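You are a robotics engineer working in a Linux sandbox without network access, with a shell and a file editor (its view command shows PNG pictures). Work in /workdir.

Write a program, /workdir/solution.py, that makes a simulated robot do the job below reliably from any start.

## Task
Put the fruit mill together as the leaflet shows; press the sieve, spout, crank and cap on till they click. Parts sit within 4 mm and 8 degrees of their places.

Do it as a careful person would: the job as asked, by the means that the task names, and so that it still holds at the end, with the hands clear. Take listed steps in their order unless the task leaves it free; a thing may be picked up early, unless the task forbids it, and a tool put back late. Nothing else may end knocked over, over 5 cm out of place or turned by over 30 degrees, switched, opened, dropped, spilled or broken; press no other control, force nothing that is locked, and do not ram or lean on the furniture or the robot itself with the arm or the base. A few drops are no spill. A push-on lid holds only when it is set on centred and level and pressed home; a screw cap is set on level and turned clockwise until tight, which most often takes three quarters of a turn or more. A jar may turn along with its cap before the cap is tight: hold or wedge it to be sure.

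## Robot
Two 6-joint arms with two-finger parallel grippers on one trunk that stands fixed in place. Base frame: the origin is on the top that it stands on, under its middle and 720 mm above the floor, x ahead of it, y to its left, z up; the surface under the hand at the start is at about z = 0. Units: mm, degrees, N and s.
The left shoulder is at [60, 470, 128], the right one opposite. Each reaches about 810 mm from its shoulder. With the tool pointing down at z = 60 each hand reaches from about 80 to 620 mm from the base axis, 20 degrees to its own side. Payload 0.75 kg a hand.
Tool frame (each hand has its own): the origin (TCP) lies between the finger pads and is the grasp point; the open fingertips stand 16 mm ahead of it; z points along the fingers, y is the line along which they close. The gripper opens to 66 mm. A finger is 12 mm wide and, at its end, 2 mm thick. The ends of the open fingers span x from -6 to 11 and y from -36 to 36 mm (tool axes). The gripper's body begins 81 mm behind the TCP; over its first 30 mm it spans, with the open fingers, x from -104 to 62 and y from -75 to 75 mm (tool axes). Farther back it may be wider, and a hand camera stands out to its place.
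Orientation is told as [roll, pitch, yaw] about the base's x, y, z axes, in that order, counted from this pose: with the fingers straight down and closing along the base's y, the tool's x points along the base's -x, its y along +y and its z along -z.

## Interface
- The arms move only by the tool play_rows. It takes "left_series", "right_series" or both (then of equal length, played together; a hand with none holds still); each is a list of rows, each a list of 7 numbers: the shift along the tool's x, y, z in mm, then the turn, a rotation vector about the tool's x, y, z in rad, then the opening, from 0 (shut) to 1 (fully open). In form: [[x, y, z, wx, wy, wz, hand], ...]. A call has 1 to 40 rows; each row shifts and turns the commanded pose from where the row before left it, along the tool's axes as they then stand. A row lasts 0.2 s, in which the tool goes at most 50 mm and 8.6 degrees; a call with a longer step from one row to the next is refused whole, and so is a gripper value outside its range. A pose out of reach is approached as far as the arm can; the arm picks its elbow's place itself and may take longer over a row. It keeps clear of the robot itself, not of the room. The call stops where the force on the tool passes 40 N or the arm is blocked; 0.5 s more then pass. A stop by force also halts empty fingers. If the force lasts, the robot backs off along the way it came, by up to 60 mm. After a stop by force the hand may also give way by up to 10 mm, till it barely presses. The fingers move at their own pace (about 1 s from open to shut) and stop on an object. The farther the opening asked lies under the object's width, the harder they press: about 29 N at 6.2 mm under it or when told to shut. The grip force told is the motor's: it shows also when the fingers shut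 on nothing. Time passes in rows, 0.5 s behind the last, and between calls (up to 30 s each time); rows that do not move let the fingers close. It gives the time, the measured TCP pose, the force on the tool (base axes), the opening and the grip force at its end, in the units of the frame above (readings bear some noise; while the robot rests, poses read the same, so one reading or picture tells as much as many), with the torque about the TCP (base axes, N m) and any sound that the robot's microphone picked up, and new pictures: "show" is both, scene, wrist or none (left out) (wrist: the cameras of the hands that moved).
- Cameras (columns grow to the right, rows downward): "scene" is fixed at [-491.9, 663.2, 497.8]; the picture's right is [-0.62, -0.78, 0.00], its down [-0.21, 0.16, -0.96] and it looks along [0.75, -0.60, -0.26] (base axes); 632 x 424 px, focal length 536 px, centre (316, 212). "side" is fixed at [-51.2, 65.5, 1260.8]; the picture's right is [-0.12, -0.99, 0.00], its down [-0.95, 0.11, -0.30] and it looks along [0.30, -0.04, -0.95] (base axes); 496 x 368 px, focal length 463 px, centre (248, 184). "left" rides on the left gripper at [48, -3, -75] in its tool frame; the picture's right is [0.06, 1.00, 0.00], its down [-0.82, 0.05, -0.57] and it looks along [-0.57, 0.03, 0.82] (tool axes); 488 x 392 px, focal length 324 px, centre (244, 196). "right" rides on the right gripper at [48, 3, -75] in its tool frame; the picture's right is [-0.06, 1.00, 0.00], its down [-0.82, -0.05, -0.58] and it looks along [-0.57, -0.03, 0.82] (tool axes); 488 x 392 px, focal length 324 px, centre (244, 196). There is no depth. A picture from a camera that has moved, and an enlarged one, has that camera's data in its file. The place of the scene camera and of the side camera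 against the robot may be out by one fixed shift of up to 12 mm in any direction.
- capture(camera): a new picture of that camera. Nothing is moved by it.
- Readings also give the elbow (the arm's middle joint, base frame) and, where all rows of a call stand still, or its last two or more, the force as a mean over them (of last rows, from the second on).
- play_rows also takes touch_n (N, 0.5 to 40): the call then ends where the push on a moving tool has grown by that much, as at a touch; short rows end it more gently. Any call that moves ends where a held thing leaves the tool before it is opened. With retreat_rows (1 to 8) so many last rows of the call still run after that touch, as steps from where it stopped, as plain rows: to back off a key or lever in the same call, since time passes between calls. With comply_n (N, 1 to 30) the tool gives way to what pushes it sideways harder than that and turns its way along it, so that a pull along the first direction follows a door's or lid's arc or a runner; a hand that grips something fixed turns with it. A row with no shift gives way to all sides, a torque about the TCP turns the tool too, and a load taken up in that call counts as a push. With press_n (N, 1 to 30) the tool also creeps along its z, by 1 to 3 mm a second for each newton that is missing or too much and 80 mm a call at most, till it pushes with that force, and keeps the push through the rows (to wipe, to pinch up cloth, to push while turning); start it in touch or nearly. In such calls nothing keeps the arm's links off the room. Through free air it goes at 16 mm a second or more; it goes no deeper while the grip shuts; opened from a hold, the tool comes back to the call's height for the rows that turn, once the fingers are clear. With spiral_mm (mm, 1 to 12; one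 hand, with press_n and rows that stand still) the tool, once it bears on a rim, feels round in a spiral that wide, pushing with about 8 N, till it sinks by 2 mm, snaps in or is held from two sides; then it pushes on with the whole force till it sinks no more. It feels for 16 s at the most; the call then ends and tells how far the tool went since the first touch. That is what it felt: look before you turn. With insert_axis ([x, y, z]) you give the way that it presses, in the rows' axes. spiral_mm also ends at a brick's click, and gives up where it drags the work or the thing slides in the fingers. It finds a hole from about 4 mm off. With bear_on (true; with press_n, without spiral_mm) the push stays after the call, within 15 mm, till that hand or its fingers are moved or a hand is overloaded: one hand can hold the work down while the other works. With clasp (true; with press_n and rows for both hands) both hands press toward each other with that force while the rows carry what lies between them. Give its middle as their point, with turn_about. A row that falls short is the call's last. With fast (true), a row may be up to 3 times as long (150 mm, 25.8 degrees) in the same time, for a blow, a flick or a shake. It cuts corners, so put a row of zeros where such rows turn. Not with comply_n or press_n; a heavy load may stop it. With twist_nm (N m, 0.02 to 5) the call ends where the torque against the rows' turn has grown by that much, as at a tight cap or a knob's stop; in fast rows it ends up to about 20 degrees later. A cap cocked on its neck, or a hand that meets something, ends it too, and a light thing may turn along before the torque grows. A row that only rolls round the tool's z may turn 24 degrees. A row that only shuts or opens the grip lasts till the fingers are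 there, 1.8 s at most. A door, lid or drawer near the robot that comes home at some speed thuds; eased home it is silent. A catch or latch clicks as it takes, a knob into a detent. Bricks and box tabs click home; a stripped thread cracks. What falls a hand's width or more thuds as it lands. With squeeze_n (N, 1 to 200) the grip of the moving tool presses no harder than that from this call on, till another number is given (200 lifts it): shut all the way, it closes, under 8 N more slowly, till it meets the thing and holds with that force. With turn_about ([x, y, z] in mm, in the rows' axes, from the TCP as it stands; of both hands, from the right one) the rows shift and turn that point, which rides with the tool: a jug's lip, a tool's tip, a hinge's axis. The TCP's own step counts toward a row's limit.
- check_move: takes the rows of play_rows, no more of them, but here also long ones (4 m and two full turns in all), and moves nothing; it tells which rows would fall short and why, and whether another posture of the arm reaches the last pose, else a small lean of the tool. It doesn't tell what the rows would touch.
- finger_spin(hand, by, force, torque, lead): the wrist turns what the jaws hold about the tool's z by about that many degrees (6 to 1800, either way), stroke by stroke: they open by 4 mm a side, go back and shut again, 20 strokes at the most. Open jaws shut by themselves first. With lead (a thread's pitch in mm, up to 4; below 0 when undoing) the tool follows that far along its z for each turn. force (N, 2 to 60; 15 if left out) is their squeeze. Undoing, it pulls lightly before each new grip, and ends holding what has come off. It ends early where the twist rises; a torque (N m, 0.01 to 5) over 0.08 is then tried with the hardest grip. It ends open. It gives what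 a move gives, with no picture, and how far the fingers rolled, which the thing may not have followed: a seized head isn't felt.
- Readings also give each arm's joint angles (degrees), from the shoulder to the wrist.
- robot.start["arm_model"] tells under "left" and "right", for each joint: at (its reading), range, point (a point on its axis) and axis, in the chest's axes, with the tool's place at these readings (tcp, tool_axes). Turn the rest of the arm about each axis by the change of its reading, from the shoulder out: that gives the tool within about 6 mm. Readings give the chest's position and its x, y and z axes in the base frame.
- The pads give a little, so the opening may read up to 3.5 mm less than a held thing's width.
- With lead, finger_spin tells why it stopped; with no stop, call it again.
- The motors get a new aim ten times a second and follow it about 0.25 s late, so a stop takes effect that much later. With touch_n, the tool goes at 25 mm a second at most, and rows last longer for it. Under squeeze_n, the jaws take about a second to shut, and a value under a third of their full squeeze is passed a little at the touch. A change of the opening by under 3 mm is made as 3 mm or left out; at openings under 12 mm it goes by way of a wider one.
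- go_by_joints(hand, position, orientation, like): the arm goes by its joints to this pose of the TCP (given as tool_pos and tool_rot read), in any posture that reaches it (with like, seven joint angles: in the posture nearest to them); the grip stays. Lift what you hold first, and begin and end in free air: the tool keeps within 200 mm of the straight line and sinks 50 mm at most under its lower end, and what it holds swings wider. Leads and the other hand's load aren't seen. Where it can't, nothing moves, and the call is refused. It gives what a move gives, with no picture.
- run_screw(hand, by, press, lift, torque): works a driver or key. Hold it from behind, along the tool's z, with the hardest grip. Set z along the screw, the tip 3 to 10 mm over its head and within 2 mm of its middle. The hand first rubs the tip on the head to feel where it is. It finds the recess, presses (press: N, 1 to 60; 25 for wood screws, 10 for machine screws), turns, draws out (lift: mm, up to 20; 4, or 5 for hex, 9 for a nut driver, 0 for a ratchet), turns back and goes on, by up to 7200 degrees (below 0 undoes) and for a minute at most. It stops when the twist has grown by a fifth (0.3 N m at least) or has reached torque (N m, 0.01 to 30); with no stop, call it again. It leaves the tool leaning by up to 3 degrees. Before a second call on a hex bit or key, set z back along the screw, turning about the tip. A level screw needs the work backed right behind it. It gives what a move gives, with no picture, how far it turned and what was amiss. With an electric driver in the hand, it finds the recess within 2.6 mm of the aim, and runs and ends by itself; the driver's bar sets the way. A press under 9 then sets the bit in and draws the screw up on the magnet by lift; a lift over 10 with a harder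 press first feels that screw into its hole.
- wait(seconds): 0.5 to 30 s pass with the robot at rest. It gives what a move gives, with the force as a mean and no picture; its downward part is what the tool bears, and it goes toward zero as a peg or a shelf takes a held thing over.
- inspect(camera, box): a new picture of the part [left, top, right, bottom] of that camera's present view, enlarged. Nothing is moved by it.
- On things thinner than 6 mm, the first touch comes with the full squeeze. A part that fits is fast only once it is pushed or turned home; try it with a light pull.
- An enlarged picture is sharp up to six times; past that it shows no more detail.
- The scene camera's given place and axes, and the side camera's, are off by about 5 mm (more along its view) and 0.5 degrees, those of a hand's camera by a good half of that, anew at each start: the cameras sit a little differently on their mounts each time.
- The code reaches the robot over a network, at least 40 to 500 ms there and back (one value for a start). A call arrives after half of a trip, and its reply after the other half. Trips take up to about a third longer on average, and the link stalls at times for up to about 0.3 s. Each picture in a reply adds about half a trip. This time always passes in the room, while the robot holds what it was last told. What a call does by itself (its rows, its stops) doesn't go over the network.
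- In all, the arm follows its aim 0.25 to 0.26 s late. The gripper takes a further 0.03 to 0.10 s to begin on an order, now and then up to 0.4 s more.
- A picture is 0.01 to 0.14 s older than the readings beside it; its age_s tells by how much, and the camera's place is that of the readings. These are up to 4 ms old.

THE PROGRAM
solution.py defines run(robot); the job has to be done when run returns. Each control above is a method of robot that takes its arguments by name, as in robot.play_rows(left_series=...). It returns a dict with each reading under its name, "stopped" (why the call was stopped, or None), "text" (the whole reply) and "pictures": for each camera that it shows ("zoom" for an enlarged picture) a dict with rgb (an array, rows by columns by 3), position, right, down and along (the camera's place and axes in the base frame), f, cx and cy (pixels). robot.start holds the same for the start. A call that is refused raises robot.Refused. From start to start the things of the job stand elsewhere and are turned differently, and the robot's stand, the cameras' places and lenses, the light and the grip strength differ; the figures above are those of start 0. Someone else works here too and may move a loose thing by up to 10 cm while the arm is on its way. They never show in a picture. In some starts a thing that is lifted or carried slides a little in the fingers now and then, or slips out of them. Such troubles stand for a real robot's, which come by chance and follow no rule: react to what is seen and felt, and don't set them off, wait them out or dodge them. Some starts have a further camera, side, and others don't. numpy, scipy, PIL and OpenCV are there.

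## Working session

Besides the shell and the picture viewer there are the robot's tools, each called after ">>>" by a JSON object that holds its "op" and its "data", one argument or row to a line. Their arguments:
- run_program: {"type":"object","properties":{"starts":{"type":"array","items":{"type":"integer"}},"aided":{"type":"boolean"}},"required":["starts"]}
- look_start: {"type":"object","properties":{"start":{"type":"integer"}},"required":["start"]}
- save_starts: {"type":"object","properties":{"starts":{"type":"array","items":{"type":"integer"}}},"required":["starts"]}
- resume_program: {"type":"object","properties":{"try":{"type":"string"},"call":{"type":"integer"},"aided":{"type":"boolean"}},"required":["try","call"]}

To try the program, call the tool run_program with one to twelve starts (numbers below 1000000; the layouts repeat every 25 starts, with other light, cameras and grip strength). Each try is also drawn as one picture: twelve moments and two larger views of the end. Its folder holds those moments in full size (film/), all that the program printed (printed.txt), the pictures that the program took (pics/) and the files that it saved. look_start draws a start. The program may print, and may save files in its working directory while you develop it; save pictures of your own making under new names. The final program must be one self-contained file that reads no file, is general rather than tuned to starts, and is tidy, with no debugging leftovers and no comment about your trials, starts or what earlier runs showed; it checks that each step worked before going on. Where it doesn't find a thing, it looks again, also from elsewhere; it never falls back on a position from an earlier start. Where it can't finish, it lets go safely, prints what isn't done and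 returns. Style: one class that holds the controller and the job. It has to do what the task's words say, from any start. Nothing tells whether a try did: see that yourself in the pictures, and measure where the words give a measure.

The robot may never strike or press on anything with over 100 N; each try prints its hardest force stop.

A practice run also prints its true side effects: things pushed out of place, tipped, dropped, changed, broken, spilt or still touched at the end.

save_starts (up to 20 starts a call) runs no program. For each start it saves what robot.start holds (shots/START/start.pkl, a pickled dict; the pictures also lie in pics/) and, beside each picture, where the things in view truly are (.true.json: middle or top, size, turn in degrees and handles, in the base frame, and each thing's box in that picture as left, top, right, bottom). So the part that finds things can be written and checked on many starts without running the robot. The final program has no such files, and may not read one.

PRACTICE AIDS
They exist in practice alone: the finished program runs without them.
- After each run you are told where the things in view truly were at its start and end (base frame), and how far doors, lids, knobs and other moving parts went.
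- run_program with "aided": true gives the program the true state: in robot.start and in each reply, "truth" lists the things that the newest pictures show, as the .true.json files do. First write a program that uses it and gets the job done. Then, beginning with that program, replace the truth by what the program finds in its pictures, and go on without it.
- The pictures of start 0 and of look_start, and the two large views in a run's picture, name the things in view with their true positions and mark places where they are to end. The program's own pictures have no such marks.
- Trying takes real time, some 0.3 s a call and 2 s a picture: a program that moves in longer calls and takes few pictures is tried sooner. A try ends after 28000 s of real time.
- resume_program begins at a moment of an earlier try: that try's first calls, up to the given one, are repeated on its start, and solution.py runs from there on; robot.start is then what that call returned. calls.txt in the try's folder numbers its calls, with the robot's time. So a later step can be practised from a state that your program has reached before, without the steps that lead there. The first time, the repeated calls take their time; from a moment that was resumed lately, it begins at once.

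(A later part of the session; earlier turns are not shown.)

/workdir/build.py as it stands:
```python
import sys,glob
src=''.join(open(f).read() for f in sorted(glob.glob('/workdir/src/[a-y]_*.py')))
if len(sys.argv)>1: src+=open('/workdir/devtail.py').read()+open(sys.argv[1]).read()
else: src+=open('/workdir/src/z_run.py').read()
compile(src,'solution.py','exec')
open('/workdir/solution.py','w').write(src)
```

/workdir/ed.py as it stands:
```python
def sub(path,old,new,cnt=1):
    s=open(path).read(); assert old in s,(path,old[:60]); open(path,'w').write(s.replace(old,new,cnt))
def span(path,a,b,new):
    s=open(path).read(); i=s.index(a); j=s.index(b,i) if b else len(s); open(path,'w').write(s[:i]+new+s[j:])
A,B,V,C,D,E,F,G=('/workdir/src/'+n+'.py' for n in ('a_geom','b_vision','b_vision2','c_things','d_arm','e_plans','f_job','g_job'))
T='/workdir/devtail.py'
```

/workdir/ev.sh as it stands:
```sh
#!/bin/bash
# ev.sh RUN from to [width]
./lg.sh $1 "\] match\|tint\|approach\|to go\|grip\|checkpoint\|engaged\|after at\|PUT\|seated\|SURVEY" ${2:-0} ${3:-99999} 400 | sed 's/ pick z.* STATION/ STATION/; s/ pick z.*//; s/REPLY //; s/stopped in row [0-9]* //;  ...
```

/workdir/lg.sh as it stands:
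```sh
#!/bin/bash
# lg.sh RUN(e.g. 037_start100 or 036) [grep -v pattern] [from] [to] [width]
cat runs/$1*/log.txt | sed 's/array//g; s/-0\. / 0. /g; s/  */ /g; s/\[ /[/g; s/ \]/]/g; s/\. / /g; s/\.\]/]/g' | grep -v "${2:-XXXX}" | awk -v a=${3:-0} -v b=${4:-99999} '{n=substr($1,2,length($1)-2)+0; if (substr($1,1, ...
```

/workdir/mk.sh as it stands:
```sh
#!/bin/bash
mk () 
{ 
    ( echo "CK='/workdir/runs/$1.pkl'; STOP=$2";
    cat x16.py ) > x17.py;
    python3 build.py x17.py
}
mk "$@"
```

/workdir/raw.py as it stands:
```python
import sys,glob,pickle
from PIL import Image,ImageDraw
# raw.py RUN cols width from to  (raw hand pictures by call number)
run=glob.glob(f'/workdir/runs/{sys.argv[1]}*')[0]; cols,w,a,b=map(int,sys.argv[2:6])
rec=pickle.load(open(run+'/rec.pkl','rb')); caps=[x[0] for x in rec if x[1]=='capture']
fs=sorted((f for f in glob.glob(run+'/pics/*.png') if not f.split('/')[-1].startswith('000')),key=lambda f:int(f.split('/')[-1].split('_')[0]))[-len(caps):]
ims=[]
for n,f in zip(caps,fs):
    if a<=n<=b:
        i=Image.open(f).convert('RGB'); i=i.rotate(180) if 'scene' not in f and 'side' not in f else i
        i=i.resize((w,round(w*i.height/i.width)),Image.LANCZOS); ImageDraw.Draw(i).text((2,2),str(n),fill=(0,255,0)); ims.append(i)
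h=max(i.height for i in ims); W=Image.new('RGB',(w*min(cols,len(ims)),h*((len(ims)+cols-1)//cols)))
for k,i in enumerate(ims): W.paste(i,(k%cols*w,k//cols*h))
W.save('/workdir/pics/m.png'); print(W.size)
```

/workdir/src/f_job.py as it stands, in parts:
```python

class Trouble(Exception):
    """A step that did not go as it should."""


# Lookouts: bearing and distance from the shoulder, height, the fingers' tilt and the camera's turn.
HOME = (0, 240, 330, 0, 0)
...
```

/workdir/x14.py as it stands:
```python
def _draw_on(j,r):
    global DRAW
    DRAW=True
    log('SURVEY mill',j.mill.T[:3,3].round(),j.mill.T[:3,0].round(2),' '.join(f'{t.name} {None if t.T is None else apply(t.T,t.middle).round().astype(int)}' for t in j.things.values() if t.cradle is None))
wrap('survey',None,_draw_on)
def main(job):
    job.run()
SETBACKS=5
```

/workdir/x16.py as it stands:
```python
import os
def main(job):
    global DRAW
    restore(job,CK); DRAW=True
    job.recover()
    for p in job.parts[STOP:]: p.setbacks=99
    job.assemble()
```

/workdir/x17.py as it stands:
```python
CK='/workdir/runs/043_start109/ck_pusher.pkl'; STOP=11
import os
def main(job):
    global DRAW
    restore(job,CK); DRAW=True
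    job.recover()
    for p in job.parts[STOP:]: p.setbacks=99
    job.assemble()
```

```bash
cd /workdir && ./ev.sh 044_start109 480 540 170 | grep -v -e ' match ' -e tint | head -60; cat runs/044_start109/printed.txt
```

```text
[497] SITS bowl True [-1.2 1.5 2.4] False
[497] SITS cup True [0.9 1.4 0.9] False
[497] SITS auger True [0 0 0] False
[497] SITS seal True [0.1 0.3 1.2] False
[497] SITS sieve True [0.5 0 0] True
[497] SITS spout True [0.7 0.2 0.5] True
[497] SITS collar True [0 0 0] False
[497] SITS crank False [1 0.9 7.7] True
[497] SITS cap True [0 0 0] True
[497] SITS hopper True [-1.6 2 0.4] False
[497] SITS pusher True [-0.2 1.8 0.3] False
[497] SITS crank False [1 0.9 7.7] True
[497] crank: left cost 15.6 g1.2 w22 d5.0
[513] SITS crank True [1.4 0.4 0.7] True
[529] SITS bowl True [-0.6 1.6 1.6] False
[529] SITS cup True [1 1.3 0.9] False
[529] SITS auger True [0 0 0] False
[529] SITS seal True [0.4 0.4 0.7] False
[529] SITS sieve True [0.5 0.1 0.2] True
[529] SITS spout True [0.8 0.3 0.6] True
[529] SITS collar True [0 0 0] False
[529] SITS crank True [0.7 0.9 0.2] True
[529] SITS cap True [0 0 0] True
[529] SITS hopper True [-1.7 1.8 0.2] False
[529] SITS pusher True [-0.5 1.9 0.2] False
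calls 529 real 70
```

View /workdir/runs/044_start109/film.png

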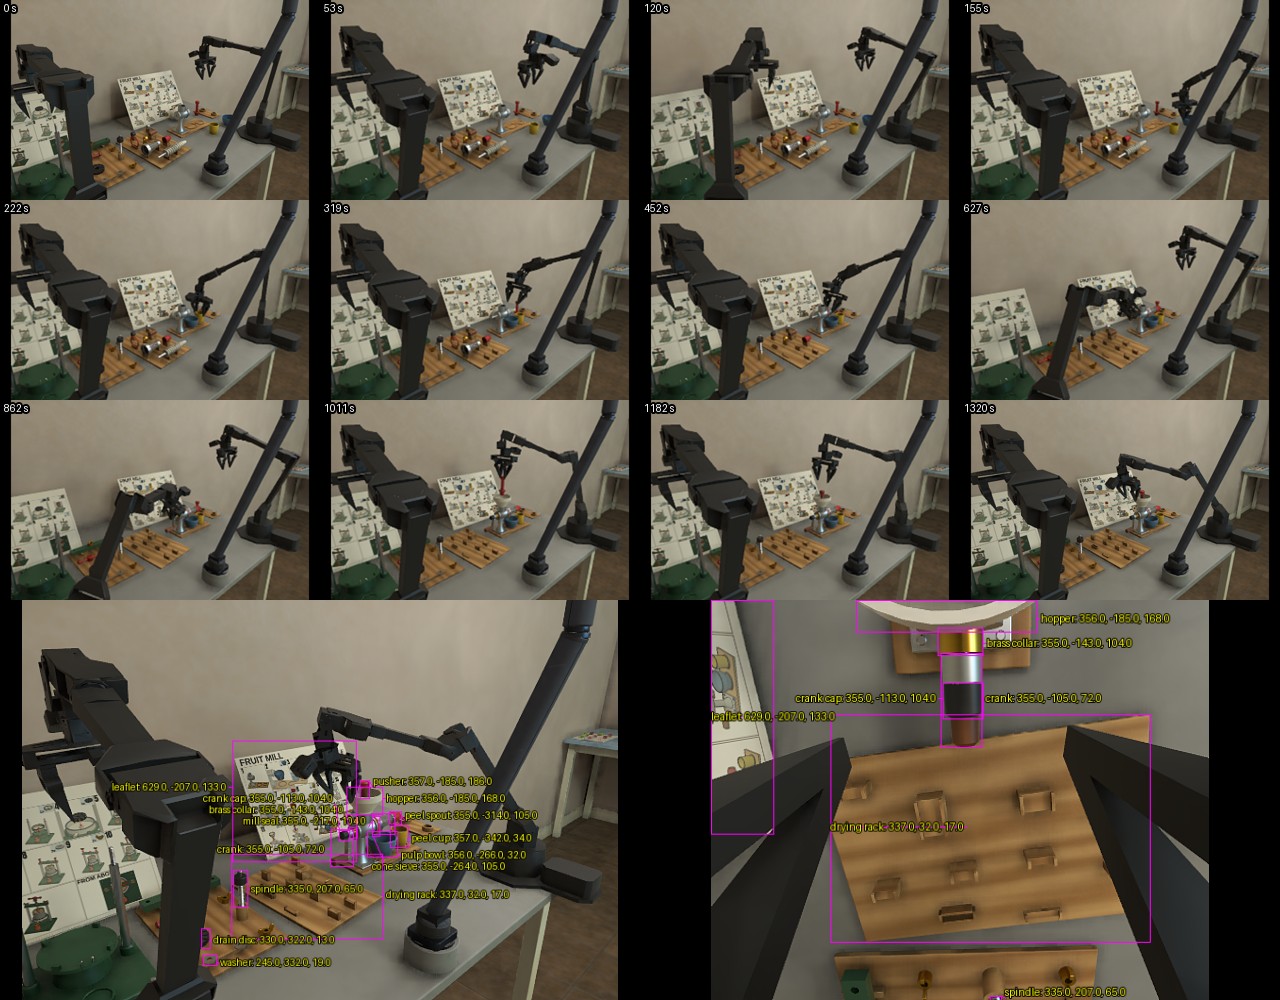

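```bash
cd /workdir && ./mk.sh 039_start106/ck_trouble177 4
```

```text
(no output)
```

>>> {"op": "resume_program", "data": {
  "try": "039_start106",
  "call": 177
}}

```text
start 106: the program ran to its end; ended at 623 s after 59 calls; force stops 0; side effects: none; picture: runs/045_start106/film.png
truly, at the start (base frame, mm): pulp bowl middle [406.0, -321.0, 24.0], turned 169.0 degrees; peel cup middle [59.0, -235.0, 26.0], turned -69.0 degrees; auger middle [168.0, 68.0, 40.0], turned -90.0 degrees; mill seal middle [330.0, 159.0, 40.0], turned -7.0 degrees; brass collar middle [320.0, 103.0, 40.0], turned -119.0 degrees; hopper middle [167.0, -273.0, 37.0], turned 12.0 degrees; pusher middle [219.0, -395.0, 49.0], turned -164.0 degrees; cone sieve middle [243.0, 126.0, 40.0], turned 94.0 degrees; peel spout middle [252.0, 26.0, 40.0], turned 94.0 degrees; crank middle [380.0, 34.0, 41.0], turned 6.0 degrees; crank cap middle [399.0, 120.0, 40.0], turned 99.0 degrees; leaflet middle [583.0, 552.0, 133.0], turned -90.0 degrees; press handle middle [365.0, 362.0, 17.0], turned -90.0 degrees; cross beam middle [440.0, 322.0, 31.0], turned -90.0 degrees; drain disc middle [280.0, 372.0, 13.0], turned -90.0 degrees; spindle middle [285.0, 257.0, 65.0], turned -90.0 degrees
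truly, at the end (base frame, mm): pulp bowl middle [305.0, -217.0, 32.0], turned 103.0 degrees; peel cup middle [306.0, -292.0, 34.0], turned -11.0 degrees; auger middle [305.0, -155.0, 104.0], turned -179.0 degrees; mill seal middle [305.0, -171.0, 104.0], turned 176.0 degrees; brass collar middle [321.0, 103.0, 40.0], turned -76.0 degrees; hopper middle [208.0, -217.0, 31.0], turned 8.0 degrees; pusher middle [219.0, -395.0, 49.0], turned -164.0 degrees; cone sieve middle [243.0, 126.0, 40.0], turned 96.0 degrees; peel spout middle [253.0, 26.0, 40.0], turned 96.0 degrees; crank middle [380.0, 34.0, 41.0], turned 6.0 degrees; crank cap middle [399.0, 120.0, 40.0], turned -84.0 degrees; leaflet middle [576.0, -152.0, 133.0], turned -91.0 degrees; drying rack middle [295.0, 80.0, 17.0], turned -84.0 degrees; hopper holder middle [375.0, -455.0, 11.0], turned -90.0 degrees; spindle middle [285.0, 257.0, 65.0], turned -90.0 degrees; drain disc middle [280.0, 372.0, 13.0], turned -90.0 degrees
calls 236 real 89
```

```bash
cd /workdir && cat ev.sh; ./ev.sh 045_start106 170 540 170 | head -60; cat runs/045_start106/printed.txt
```

```text
#!/bin/bash
# ev.sh RUN from to [width]
./lg.sh $1 "\] match\|tint\|approach\|to go\|grip\|checkpoint\|engaged\|after at\|PUT\|seated\|SURVEY" ${2:-0} ${3:-99999} 400 | sed 's/ pick z.* STATION/ STATION/; s/ pick z.*//; s/REPLY //; s/stopped in row [0-9]* //; s/(the readings.*//' | cut -c1-${4:-110}
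[177] FIND AGAIN seal [309.8 -168.09 102.65]
[183] FOUND seal [307 -187 95] [-0.1 -0.99 -0.05]
[183] SITS seal False [22.9 10.1 6.4] False
[183] seal: right cost 5.5 g2.5 w55.6 d4.0
[218] SITS seal False [4.2 0.5 0.2] False
[218] seal: right cost 5.4 g2.5 w55.6 d4.0
[236] SITS seal True [5.4 0.8 0.6] False
calls 236 real 89
```

```bash
cd /workdir && python3 - <<'E'
from ed import *
sub(F,'''class Trouble(Exception):
    """A step that did not go as it should."""


# Lookouts''','''Trouble = RuntimeError

# Lookouts''')
E
head -8 src/f_job.py; python3 build.py x14.py
```

```text
Trouble = RuntimeError

# Lookouts: bearing and distance from the shoulder, height, the fingers' tilt and the camera's turn.
HOME = (0, 240, 330, 0, 0)
LOOKOUTS = dict(
    right=[HOME, (0, 360, 330, 0, 0), (5, 330, 320, 0, 120), (50, 380, 320, 0, 130), (65, 390, 330, 0, 0),
```

>>> {"op": "run_program", "data": {
  "starts": [140,116,119,124,122,110]
}}

```text
start 140: the program ran to its end; ended at 1016 s after 461 calls; force stops 0; side effects: none; picture: runs/046_start140/film.png
truly, at the start (base frame, mm): pulp bowl middle [113.0, -228.0, 24.0], turned -69.0 degrees; peel cup middle [168.0, -103.0, 26.0], turned -48.0 degrees; auger middle [236.0, 101.0, 40.0], turned -95.0 degrees; mill seal middle [406.0, 176.0, 40.0], turned -13.0 degrees; brass collar middle [391.0, 121.0, 40.0], turned -124.0 degrees; hopper middle [305.0, -310.0, 45.0], turned 135.0 degrees; pusher middle [487.0, -203.0, 16.0], turned 101.0 degrees; cone sieve middle [316.0, 151.0, 40.0], turned 89.0 degrees; peel spout middle [317.0, 50.0, 40.0], turned 88.0 degrees; crank middle [444.0, 47.0, 41.0], turned 0.0 degrees; crank cap middle [471.0, 131.0, 40.0], turned 94.0 degrees; spindle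 middle [335.0, 257.0, 65.0], turned -90.0 degrees; drying rack middle [364.0, 101.0, 17.0], turned -90.0 degrees; wing nut middle [250.0, 254.0, 19.0], turned -90.0 degrees; wing nut middle [415.0, 254.0, 19.0], turned -90.0 degrees; washer middle [245.0, 317.0, 19.0], turned -90.0 degrees
truly, at the end (base frame, mm): pulp bowl middle [354.0, -215.0, 32.0], turned 113.0 degrees; peel cup middle [355.0, -291.0, 34.0], turned -148.0 degrees; auger middle [355.0, -155.0, 104.0], turned 180.0 degrees; mill seal middle [355.0, -166.0, 104.0], turned -180.0 degrees; brass collar middle [355.0, -93.0, 104.0], turned -180.0 degrees; hopper middle [354.0, -135.0, 168.0], turned 0.0 degrees; pusher middle [353.0, -135.0, 186.0], turned -170.0 degrees; cone sieve middle [355.0, -214.0, 105.0], turned 180.0 degrees; peel spout middle [355.0, -264.0, 105.0], turned 89.0 degrees; crank middle [355.0, -56.0, 72.0], turned -6.0 degrees; crank cap middle [355.0, -63.0, 104.0], turned -11.0 degrees; washer middle [245.0, 382.0, 19.0], turned -90.0 degrees; spindle middle [335.0, 257.0, 65.0], turned -90.0 degrees; drain disc middle [330.0, 372.0, 13.0], turned -90.0 degrees; press handle middle [415.0, 362.0, 17.0], turned -90.0 degrees; washer middle [245.0, 317.0, 19.0], turned -90.0 degrees
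The mill is put together.
calls 461 real 607

start 116: the program ran to its end; ended at 1028 s after 464 calls; force stops 0; side effects: none; picture: runs/046_start116/film.png
truly, at the start (base frame, mm): pulp bowl middle [226.0, -429.0, 24.0], turned -86.0 degrees; peel cup middle [201.0, -155.0, 26.0], turned 80.0 degrees; auger middle [143.0, 42.0, 40.0], turned -96.0 degrees; mill seal middle [313.0, 115.0, 40.0], turned -13.0 degrees; brass collar middle [298.0, 60.0, 40.0], turned -125.0 degrees; hopper middle [404.0, -344.0, 45.0], turned 170.0 degrees; pusher middle [124.0, -306.0, 49.0], turned -179.0 degrees; cone sieve middle [223.0, 91.0, 40.0], turned 88.0 degrees; peel spout middle [222.0, -10.0, 40.0], turned 88.0 degrees; crank middle [350.0, -15.0, 41.0], turned -1.0 degrees; crank cap middle [378.0, 69.0, 40.0], turned 93.0 degrees; hopper holder middle [425.0, -505.0, 11.0], turned -90.0 degrees; leaflet middle [634.0, 502.0, 133.0], turned -90.0 degrees; press handle middle [415.0, 312.0, 17.0], turned -90.0 degrees; drain disc middle [330.0, 322.0, 13.0], turned -90.0 degrees; washer middle [245.0, 332.0, 19.0], turned -90.0 degrees
truly, at the end (base frame, mm): pulp bowl middle [353.0, -265.0, 32.0], turned 138.0 degrees; peel cup middle [354.0, -341.0, 34.0], turned -120.0 degrees; auger middle [355.0, -206.0, 104.0], turned -180.0 degrees; mill seal middle [355.0, -217.0, 104.0], turned -1.0 degrees; brass collar middle [355.0, -144.0, 104.0], turned -180.0 degrees; hopper middle [354.0, -187.0, 168.0], turned -58.0 degrees; pusher middle [354.0, -187.0, 186.0], turned 82.0 degrees; cone sieve middle [355.0, -264.0, 105.0], turned 0.0 degrees; peel spout middle [355.0, -314.0, 105.0], turned 1.0 degrees; crank middle [354.0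, -106.0, 72.0], turned -9.0 degrees; crank cap middle [355.0, -113.0, 104.0], turned 0.0 degrees; washer middle [245.0, 332.0, 19.0], turned -90.0 degrees; drain disc middle [330.0, 322.0, 13.0], turned -90.0 degrees; hopper holder middle [425.0, -505.0, 11.0], turned -90.0 degrees; spindle middle [335.0, 207.0, 65.0], turned -90.0 degrees; press handle middle [415.0, 312.0, 17.0], turned -90.0 degrees
The mill is put together.
calls 464 real 627

start 119: the program ran to its end; ended at 1008 s after 467 calls; force stops 0; side effects: none; picture: runs/046_start119/film.png
truly, at the start (base frame, mm): pulp bowl middle [228.0, -455.0, 24.0], turned 174.0 degrees; peel cup middle [212.0, -168.0, 26.0], turned 162.0 degrees; auger middle [202.0, 12.0, 40.0], turned -98.0 degrees; mill seal middle [375.0, 79.0, 40.0], turned -15.0 degrees; brass collar middle [358.0, 24.0, 40.0], turned -127.0 degrees; hopper middle [451.0, -407.0, 31.0], turned -131.0 degrees; pusher middle [341.0, -265.0, 57.0], turned -13.0 degrees; cone sieve middle [284.0, 59.0, 40.0], turned 86.0 degrees; peel spout middle [280.0, -42.0, 40.0], turned 86.0 degrees; crank middle [407.0, -52.0, 41.0], turned -3.0 degrees; crank cap middle [438.0, 31.0, 40.0], turned 91.0 degrees; leaflet middle [634.0, 502.0, 133.0], turned -90.0 degrees; press handle middle [415.0, 312.0, 17.0], turned -90.0 degrees; drain disc middle [330.0, 322.0, 13.0], turned -90.0 degrees; hopper holder middle [428.0, -514.0, 11.0], turned -87.0 degrees; washer middle [245.0, 332.0, 19.0], turned -90.0 degrees
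truly, at the end (base frame, mm): pulp bowl middle [356.0, -265.0, 32.0], turned -167.0 degrees; peel cup middle [356.0, -342.0, 34.0], turned 102.0 degrees; auger middle [355.0, -206.0, 104.0], turned -180.0 degrees; mill seal middle [355.0, -217.0, 104.0], turned -180.0 degrees; brass collar middle [355.0, -143.0, 104.0], turned -180.0 degrees; hopper middle [355.0, -185.0, 168.0], turned -132.0 degrees; pusher middle [356.0, -185.0, 186.0], turned 177.0 degrees; cone sieve middle [355.0, -264.0, 105.0], turned 179.0 degrees; peel spout middle [355.0, -314.0, 105.0], turned 167.0 degrees; crank middle [354.0, -106.0, 72.0], turned -5.0 degrees; crank cap middle [355.0, -113.0, 104.0], turned -1.0 degrees; washer middle [245.0, 332.0, 19.0], turned -90.0 degrees; drain disc middle [330.0, 322.0, 13.0], turned -90.0 degrees; hopper holder middle [428.0, -514.0, 11.0], turned -87.0 degrees; spindle middle [335.0, 207.0, 65.0], turned -90.0 degrees; press handle middle [415.0, 312.0, 17.0], turned -90.0 degrees
The mill is put together.
calls 467 real 586

start 124: the program ran to its end; ended at 1073 s after 457 calls; force stops 0; side effects: none; picture: runs/046_start124/film.png
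truly, at the start (base frame, mm): pulp bowl middle [404.0, -281.0, 24.0], turned 39.0 degrees; peel cup middle [75.0, -322.0, 26.0], turned 120.0 degrees; auger middle [171.0, 27.0, 40.0], turned -84.0 degrees; mill seal middle [322.0, 134.0, 40.0], turned -1.0 degrees; brass collar middle [318.0, 77.0, 40.0], turned -113.0 degrees; hopper middle [316.0, -436.0, 45.0], turned -136.0 degrees; pusher middle [187.0, -171.0, 49.0], turned -169.0 degrees; cone sieve middle [239.0, 92.0, 40.0], turned 100.0 degrees; peel spout middle [259.0, -7.0, 40.0], turned 100.0 degrees; crank middle [385.0, 15.0, 41.0], turned 12.0 degrees; crank cap middle [395.0, 103.0, 40.0], turned 105.0 degrees; drying rack middle [296.0, 52.0, 17.0], turned -78.0 degrees; spindle middle [285.0, 257.0, 65.0], turned -90.0 degrees; wing nut middle [365.0, 254.0, 19.0], turned -90.0 degrees; wing nut middle [200.0, 254.0, 19.0], turned -90.0 degrees; washer middle [195.0, 317.0, 19.0], turned -90.0 degrees
truly, at the end (base frame, mm): pulp bowl middle [306.0, -215.0, 32.0], turned 129.0 degrees; peel cup middle [305.0, -294.0, 34.0], turned -160.0 degrees; auger middle [305.0, -156.0, 104.0], turned 180.0 degrees; mill seal middle [305.0, -167.0, 104.0], turned 0.0 degrees; brass collar middle [305.0, -94.0, 104.0], turned -180.0 degrees; hopper middle [305.0, -137.0, 168.0], turned -133.0 degrees; pusher middle [305.0, -138.0, 186.0], turned -48.0 degrees; cone sieve middle [305.0, -214.0, 105.0], turned 3.0 degrees; peel spout middle [305.0, -264.0, 105.0], turned 179.0 degrees; crank middle [304.0, -56.0, 72.0], turned -3.0 degrees; crank cap middle [305.0, -63.0, 104.0], turned -179.0 degrees; spindle middle [285.0, 257.0, 65.0], turned -90.0 degrees; hopper holder middle [306.0, -467.0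, 11.0], turned -101.0 degrees; drain disc middle [280.0, 372.0, 13.0], turned -90.0 degrees; press handle middle [365.0, 362.0, 17.0], turned -90.0 degrees; washer middle [195.0, 382.0, 19.0], turned -90.0 degrees
The mill is put together.
calls 457 real 641

start 122: the program ran to its end; ended at 1241 s after 489 calls; force stops 0; side effects: none; picture: runs/046_start122/film.png
truly, at the start (base frame, mm): pulp bowl middle [222.0, -335.0, 24.0], turned 18.0 degrees; peel cup middle [218.0, -223.0, 26.0], turned 132.0 degrees; auger middle [199.0, -57.0, 40.0], turned -91.0 degrees; mill seal middle [362.0, 30.0, 40.0], turned -8.0 degrees; brass collar middle [352.0, -26.0, 40.0], turned -120.0 degrees; hopper middle [412.0, -517.0, 45.0], turned 48.0 degrees; pusher middle [470.0, -374.0, 49.0], turned 23.0 degrees; cone sieve middle [275.0, -1.0, 40.0], turned 93.0 degrees; peel spout middle [283.0, -102.0, 40.0], turned 93.0 degrees; crank middle [410.0, -95.0, 41.0], turned 5.0 degrees; crank cap middle [431.0, -9.0, 40.0], turned 98.0 degrees; press basket middle [295.0, 637.0, 38.0], turned -90.0 degrees; washer middle [245.0, 282.0, 19.0], turned -90.0 degrees; drain disc middle [330.0, 272.0, 13.0], turned -90.0 degrees; press handle middle [415.0, 262.0, 17.0], turned -90.0 degrees; juice pan middle [441.0, 652.0, 12.0], turned -90.0 degrees
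truly, at the end (base frame, mm): pulp bowl middle [354.0, -315.0, 32.0], turned 109.0 degrees; peel cup middle [356.0, -391.0, 34.0], turned -178.0 degrees; auger middle [355.0, -255.0, 104.0], turned -180.0 degrees; mill seal middle [355.0, -267.0, 104.0], turned 105.0 degrees; brass collar middle [355.0, -193.0, 104.0], turned -180.0 degrees; hopper middle [354.0, -236.0, 168.0], turned 0.0 degrees; pusher middle [353.0, -237.0, 186.0], turned -97.0 degrees; cone sieve middle [355.0, -314.0, 105.0], turned 179.0 degrees; peel spout middle [355.0, -364.0, 105.0], turned 178.0 degrees; crank middle [354.0, -155.0, 72.0], turned -4.0 degrees; crank cap middle [355.0, -163.0, 104.0], turned -145.0 degrees; hopper holder middle [337.0, -537.0, 11.0], turned -80.0 degrees; press basket middle [295.0, 637.0, 38.0], turned -90.0 degrees; washer middle [245.0, 282.0, 19.0], turned -90.0 degrees; drain disc middle [330.0, 272.0, 13.0], turned -90.0 degrees; press handle middle [415.0, 262.0, 17.0], turned -90.0 degrees
The mill is put together.
calls 489 real 681

start 110: the program ran to its end; ended at 1548 s after 623 calls; force stops 0; side effects: none; picture: runs/046_start110/film.png
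truly, at the start (base frame, mm): pulp bowl middle [206.0, -398.0, 24.0], turned 50.0 degrees; peel cup middle [196.0, -149.0, 26.0], turned 138.0 degrees; auger middle [226.0, 42.0, 40.0], turned -94.0 degrees; mill seal middle [393.0, 122.0, 40.0], turned -11.0 degrees; brass collar middle [380.0, 67.0, 40.0], turned -122.0 degrees; hopper middle [395.0, -381.0, 34.0], turned -55.0 degrees; pusher middle [430.0, -236.0, 49.0], turned -6.0 degrees; cone sieve middle [304.0, 95.0, 40.0], turned 91.0 degrees; peel spout middle [308.0, -6.0, 40.0], turned 90.0 degrees; crank middle [435.0, -5.0, 41.0], turned 2.0 degrees; crank cap middle [460.0, 80.0, 40.0], turned 96.0 degrees; drying rack middle [354.0, 46.0, 17.0], turned -88.0 degrees; spindle middle [335.0, 257.0, 65.0], turned -90.0 degrees; wing nut middle [250.0, 254.0, 19.0], turned -90.0 degrees; wing nut middle [415.0, 254.0, 19.0], turned -90.0 degrees; washer middle [245.0, 317.0, 19.0], turned -90.0 degrees
truly, at the end (base frame, mm): pulp bowl middle [353.0, -215.0, 32.0], turned 141.0 degrees; peel cup middle [355.0, -292.0, 34.0], turned -52.0 degrees; auger middle [355.0, -156.0, 104.0], turned 180.0 degrees; mill seal middle [355.0, -166.0, 104.0], turned -180.0 degrees; brass collar middle [355.0, -94.0, 104.0], turned -180.0 degrees; hopper middle [355.0, -137.0, 168.0], turned -88.0 degrees; pusher middle [355.0, -138.0, 186.0], turned -16.0 degrees; cone sieve middle [355.0, -214.0, 105.0], turned 4.0 degrees; peel spout middle [355.0, -264.0, 105.0], turned 2.0 degrees; crank middle [354.0, -56.0, 72.0], turned -3.0 degrees; crank cap middle [355.0, -63.0, 104.0], turned -180.0 degrees; spindle middle [335.0, 257.0, 65.0], turned -90.0 degrees; drain disc middle [330.0, 372.0, 13.0], turned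 -90.0 degrees; press handle middle [415.0, 362.0, 17.0], turned -90.0 degrees; washer middle [245.0, 317.0, 19.0], turned -90.0 degrees; hopper holder middle [425.0, -455.0, 11.0], turned -90.0 degrees
[181] the seal is not in the fingers
[248] the seal is nowhere to be seen
[519] a pose is beyond the left arm
The mill is put together.
calls 623 real 849
```

```bash
cd /workdir; ./ev.sh 046_start110 130 620 150 | grep -v "SITS.*True" | head -70
```

```text
[169] seal: right cost 8.3 g0.0 w55.6 d4.0
[178] (right hand): the held thing left the tool; the commanded pose is now the measured one stopped in row 6 (right hand): the held thing left the to
[181] TROUBLE the seal is not in the fingers
[182] FIND AGAIN seal [396.97 119.38 106.01]
[182] RESTATE [-0.4 -1.4 0.6 -0.2 -0.9 -0.2] True
[183] restated [0 -0.6 0.2 0 -0.2 0]
[248] TROUBLE the seal is nowhere to be seen
[248] FIND AGAIN seal None
[294] FOUND seal [404 130 39] [0.01 -0.98 0.19]
[294] seal: right cost 12.9 g2.5 w55.6 d4.0
[321] SITS seal False [4.1 1.3 0.8] False
[321] seal: right cost 5.4 g2.5 w55.6 d4.0
[342] sieve: right cost 3.2 g0.0 w39.8 d8.0
[374] None heard: snap
[375] press 5 3 3 5 5 12 18 20 20 20! -2 side [-1.16 -4.2] drag 7
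[379] spout: right cost 3.4 g1.2 w31.2 d6.0
[407] None heard: snap
[408] press 4 4 5 9 11 13 16 18! -0 side [-2.67 -2.5] drag 6
[412] collar: left cost 8.8 g1.8 w23.4 d1.5
[437] crank: right cost 9.7 g0.0 w6 d5.0
[462] RESTATE [-0.4 -1.1 -2.4 0.3 1.2 -0.5] False
[463] restated [0.1 -0.9 -0.3 0 -0.1 0.1]
[486] None heard: snap
[487] press 11 12 8 11 17 13 17 20 20 16 21 21! -2 side [7.35 -9.4] drag 15
[491] cap: left cost 11.7 g1.2 w21.2 d2.5
[519] TROUBLE a pose is beyond the left arm
[522] RESTATE [-0.2 -2.3 1.7 0.2 -1.3 -0.4] False
[523] restated [0 -0.6 0.1 0.1 0 -0.1]
[547] None heard: snap
[548] press 22 23 -5 23 7 -4 2 23 -1! 4 side [0.21 12] drag 47
[552] hopper: right cost 0.7 g0.0 w3.6 d7.5
[579] pusher: right cost 4.7 g2.5 w24.6 d6.0
```

```bash
cd /workdir && for s in 140 116 119 124 122; do echo == $s; ./ev.sh 046_start$s 0 999 130 | grep -e press -e "SITS.*False \[" -e STATION -e RESTATE -e pop -e thud | grep -v REPLY | cut -c1-110; done
```

```text
== 140
[2] RESTATE [1.2 0.1 -0.4 -0.9 0.1 0.6] False
[33] RESTATE [-1.6 0 -0.4 1.2 0.1 -1.2] False
[42] hopper: right cost 3.7 g0.0 w3.6 d7.5 STATION [250 -480 0] z[0 0 1]
[178] SITS seal False [4.7 1 0.8] False
[224] press -3 4 5 7 11 14 18 19 22! -3 side [-7.04 1.5] drag 7
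[257] press 6 4 6 10 13 14 16 19! -1 side [-5.95 5.8] drag 6
[329] press 10 5 4 7 12 15 16 18 14 17 19 16 20! -0 side [4.54 -5.4] drag 15
[364] press 22 3 8 13 -1! 11 side [3.7 13] drag 26
[396] pusher: right cost 12.9 g0.0 w14.4 d6.0 STATION [186 -238 19] z[0.5 -0.9 -0.1]
== 116
[40] hopper: right cost 3.7 g0.0 w3.6 d7.5 STATION [530 -380 0] z[0 0 1]
[224] press 6 2 3 5 13 14 20 21 18! -1 side [-1.08 -1.1] drag 6
[268] press 4 3 3 8 11 11 14 14! -7 side [3.22 0] drag 4
[341] press 9 2 2 9 9 8 10 17 15 17 14 14 14! 1 side [1.18 -9.9] drag 13
[381] press 12 11 10 11 15 7 10 14 14! 1 side [7.68 -2.3] drag 11
[446] RESTATE [-0.6 -2 2.6 0.3 -2.1 -0.3] False
== 119
[40] pusher: right cost 3.7 g0.0 w24.6 d6.0 STATION [210 -300 0] z[0 0 1]
[214] press 6 4 6 6 12 12 16 17 21 25! -3 side [-8.32 -1.6] drag 6
[251] press 4 3 5 6 10 12 15 18! 1 side [-6.87 3.9] drag 3
[319] press 10 10 6 7 11 13 14 11 13 17 16 19 21! 6 side [4.79 -2] drag 13
[362] press 9 5 2 7 8 10 13 13 13 13 14 15! -2 side [3.63 -4.3] drag 11
[431] SITS crank False [-0.3 1.5 3.5] True
[431] SITS crank False [-0.3 1.5 3.5] True
== 124
[32] RESTATE [-2 0.4 -0.7 1.3 0.2 -1.9] False
[71] SITS bowl False [2 3.2 5.1] False
[231] press 3 3 2 6 5 10 13 18 21 25! -2 side [-6.41 -4.8] drag 8
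[270] press 6 2 6 6 13 12 14 21! 2 side [-3.86 1.2] drag 7
[300] RESTATE [2 -0.3 0.5 -1.3 -0.4 1.3] False
[341] press 10 10 6 9 10 8 13 15 15 20 14! 7 side [1.78 -3.9] drag 14
[373] press 17 -1 4 21 0 22! -5 side [-7.62 -2.3] drag 29
[451] RESTATE [-0.1 -2.5 0.9 -0.2 -0.9 -0.1] False
== 122
[185] press -1 3 2 4 5 12 11 15 21 24! -1 side [-7.32 -0.4] drag 4
[227] press 0 1 0 1 4 8 14 14 13! -3 side [0.65 -8.4] drag 1
[231] collar: right cost 10.8 g4.5 w23.4 d3.5 STATION [230 -226 12] z[0 1 0]
[289] RESTATE [0.3 -2.2 1.4 0.1 -0.6 -0.2] False
[327] press 8 4 -3 5 7 9 12 11 16 14 16 14 16! 0 side [1.21 -2.8] drag 12
[331] SITS crank False [0.6 4.1 9.1] True
[383] press 7 5 5 7 12 10 10 12! 3 side [4.75 -5.7] drag 10
[457] SITS crank False [0.8 0.6 4.4] True
[457] SITS crank False [0.8 0.6 4.4] True
[458] RESTATE [0.2 -2.1 0.7 -0.4 -0.8 -0.4] False
```

```bash
cd /workdir && ./lg.sh 046_start110 "approach" 169 296 140 | awk '{print}' | grep -v "match mill" | head -120 | cut -c1-120
```

```text
[169] match auger 0.33 121 [-0.5 0 -0.8] [-0.6 -0.1 -0.5]
[169] tint auger 1.0
[169] SITS auger True [-0.2 1.6 0.6] False
[169] checkpoint auger
[169] seal: right cost 8.3 g0.0 w55.6 d4.0 pick z[0.3 0.5 -0.8] x[0.2 -0.9 -0.5] put z[0 0.5 -0.9] x[0 -0.9 -0.5]
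[170] grip 66.0 -> 66.0 0.0
[172] match loaded 0.39 334 [3.8 -4.7 2.1] [-0.2 -0.1 -0.2]
[172] match seal 0.52 206 [-0.1 0 0.1] [0 0 -0.3]
[172] tint seal 0.88
[176] match loaded 0.43 323 [0.1 -0.4 0.3] [0.3 0.2 -0.3]
[176] match seal 0.49 206 [0.1 0.2 0] [-0.1 0 0.3]
[176] tint seal 0.85
[178] REPLY stopped in row 6 (right hand): the held thing left the tool; the commanded pose is now the measured one stop
[178] grip 0 -> 33.3 12.4
[181] TROUBLE the seal is not in the fingers
[181] checkpoint trouble181
[182] grip 66.0 -> 66.0 0.0
[182] FIND AGAIN seal [396.97 119.38 106.01]
[182] RESTATE [-0.4 -1.4 0.6 -0.2 -0.9 -0.2] True
[183] restated [0 -0.6 0.2 0 -0.2 0]
[190] match rack 0.3 1090 [-7.1 -0.2 2.5] [0.5 -0.7 -0.9]
[190] match rack 0.16 801 [1 -2.4 1.5] [0.5 0.3 -1.1]
[190] match seal 0.35 23 [-0.7 0.7 -1.5] [-0.1 0 0.3]
[190] match seal 0.26 22 [-1.1 1.1 -2.7] [-0.1 0 0.1]
[190] match seal 0.2 34 [-1.1 -0.7 0.5] [0.1 0 -0.2]
[190] match seal 0.32 54 [-1.3 -1.3 2.6] [0.7 0 0.4]
[190] match seal 0.28 589 [9.1 6.1 2.6] [-3.1 -0.1 -1.2]
[190] match seal 0.08 676 [4.9 -11.3 0.1] [0 -0.2 0]
[190] match seal 0.11 164 [-2.2 11 1.4] [-0.3 0 0]
[190] match seal 0.11 234 [-8.1 1.7 0.3] [0.3 -0.1 0]
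[197] match seal 0.18 532 [4.2 2.9 -4.4] [-0.2 0 0]
[197] match seal 0.06 509 [2.9 7.3 -2.7] [-0.4 0 0]
[197] match seal 0.08 627 [-7.8 -5.8 -0.9] [0 -0.2 0.1]
[197] match seal 0.06 666 [-2 3.8 -0.9] [-0.4 -0.1 0]
[227] match rack 0.33 1381 [1.9 2.2 -5.6] [0.8 0.3 -0.8]
[227] match rack 0.15 1695 [10 -2.5 -0.6] [0.2 0.2 -0.9]
[227] match seal 0.19 466 [-0.5 -1 -3.6] [-2 0 -0.3]
[227] match seal 0.05 601 [-1.4 8.1 -0.8] [0 0 -0.2]
[227] match seal 0.07 701 [-11.5 -7.7 1.1] [0 0.1 0]
[227] match seal 0.1 476 [-11.4 -7.3 4.7] [0.1 0.2 0.2]
[234] match seal 0.16 541 [-0.1 0.2 0.2] [-2.2 0 -0.1]
[234] match seal 0.07 700 [6.1 -0.7 4.6] [-0.5 0.1 0]
[234] match seal 0.05 729 [4.1 8.4 6.2] [0.4 0.3 0]
[234] match seal 0.07 612 [-0.8 -2.6 -2] [-0.1 -0.1 0]
[242] match rack 0.41 1529 [1.6 -1.2 -1.8] [-0.9 -0.3 -0.4]
[242] match rack 0.15 1572 [15.3 -1.1 -4.4] [-0.3 0.9 0.6]
[242] match seal 0.19 466 [-0.5 -1 -3.6] [-2 0 -0.3]
[242] match seal 0.05 601 [-1.4 8.1 -0.8] [0 0 -0.2]
[242] match seal 0.1 207 [-5.3 -23.5 3.4] [0.1 0.2 0]
[242] match seal 0.06 715 [-1.3 -3.3 3.9] [0.3 0 0]
[248] match seal 0.18 613 [-0.6 1.2 2] [-3.9 -0.1 0.5]
[248] match seal 0.06 726 [4.9 -12.9 0.8] [0.5 0.2 0]
[248] match seal 0.06 728 [2.2 6.1 -0.7] [-0.4 0.1 -0.1]
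[248] match seal 0.07 611 [-1.6 -2.6 -2.5] [-0.3 0 0]
[248] TROUBLE the seal is nowhere to be seen
[248] checkpoint trouble248
[248] FIND AGAIN seal None
[278] match rack 0.42 1582 [1.9 -0.6 -2.6] [-0.7 -0.4 -0.4]
[278] match rack 0.16 1723 [22 -1.9 -2.4] [-0.7 0.1 0]
[278] match seal 0.33 702 [0.7 7.1 4] [-3.7 -0.1 2.7]
[278] match seal 0.12 677 [1.4 3.2 -0.5] [0.6 -0.7 -0.2]
[278] match seal 0.13 585 [-0.3 -3.9 -1.7] [0.6 -0.4 0.3]
[278] match seal 0.13 565 [-12 -15.4 -3] [0.5 -0.6 0.1]
[286] match seal 0.19 499 [0.1 1.7 3.7] [-3.2 -0.1 2.3]
[286] match seal 0.09 721 [-1.1 2.2 2.6] [0.4 0.2 -0.2]
[286] match seal 0.09 663 [-8.7 -6.5 -0.5] [-0.7 0 0]
[286] match seal 0.05 666 [3.1 4.3 -2.9] [-0.5 0 0.2]
[294] match rack 0.41 1525 [1.6 -1.1 -1.8] [-0.9 -0.2 -0.4]
[294] match rack 0.16 1723 [22 -1.9 -2.4] [-0.7 0.1 0]
[294] match seal 0.42 638 [1.4 5.4 3] [-11.4 -0.3 -0.6]
[294] match seal 0.1 708 [-2.7 0.8 5.3] [0.2 0.4 0]
[294] match seal 0.12 37 [-10.2 -14.7 0] [0 0 0]
[294] match seal 0.12 479 [-0.5 -11 -2] [-0.8 0.2 0]
[294] FOUND seal [404 130 39] [0.01 -0.98 0.19]
[294] seal: right cost 12.9 g2.5 w55.6 d4.0 pick z[0 0.6 -0.8] x[0 -0.8 -0.6] put z[0 0.8 -0.6] x[0 -0.6 -0.8]
[295] grip 66.0 -> 66.0 0.0
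```

```bash
cd /workdir && python3 raw.py 046_start110 4 390 172 192
```

```text
(1560, 626)
```

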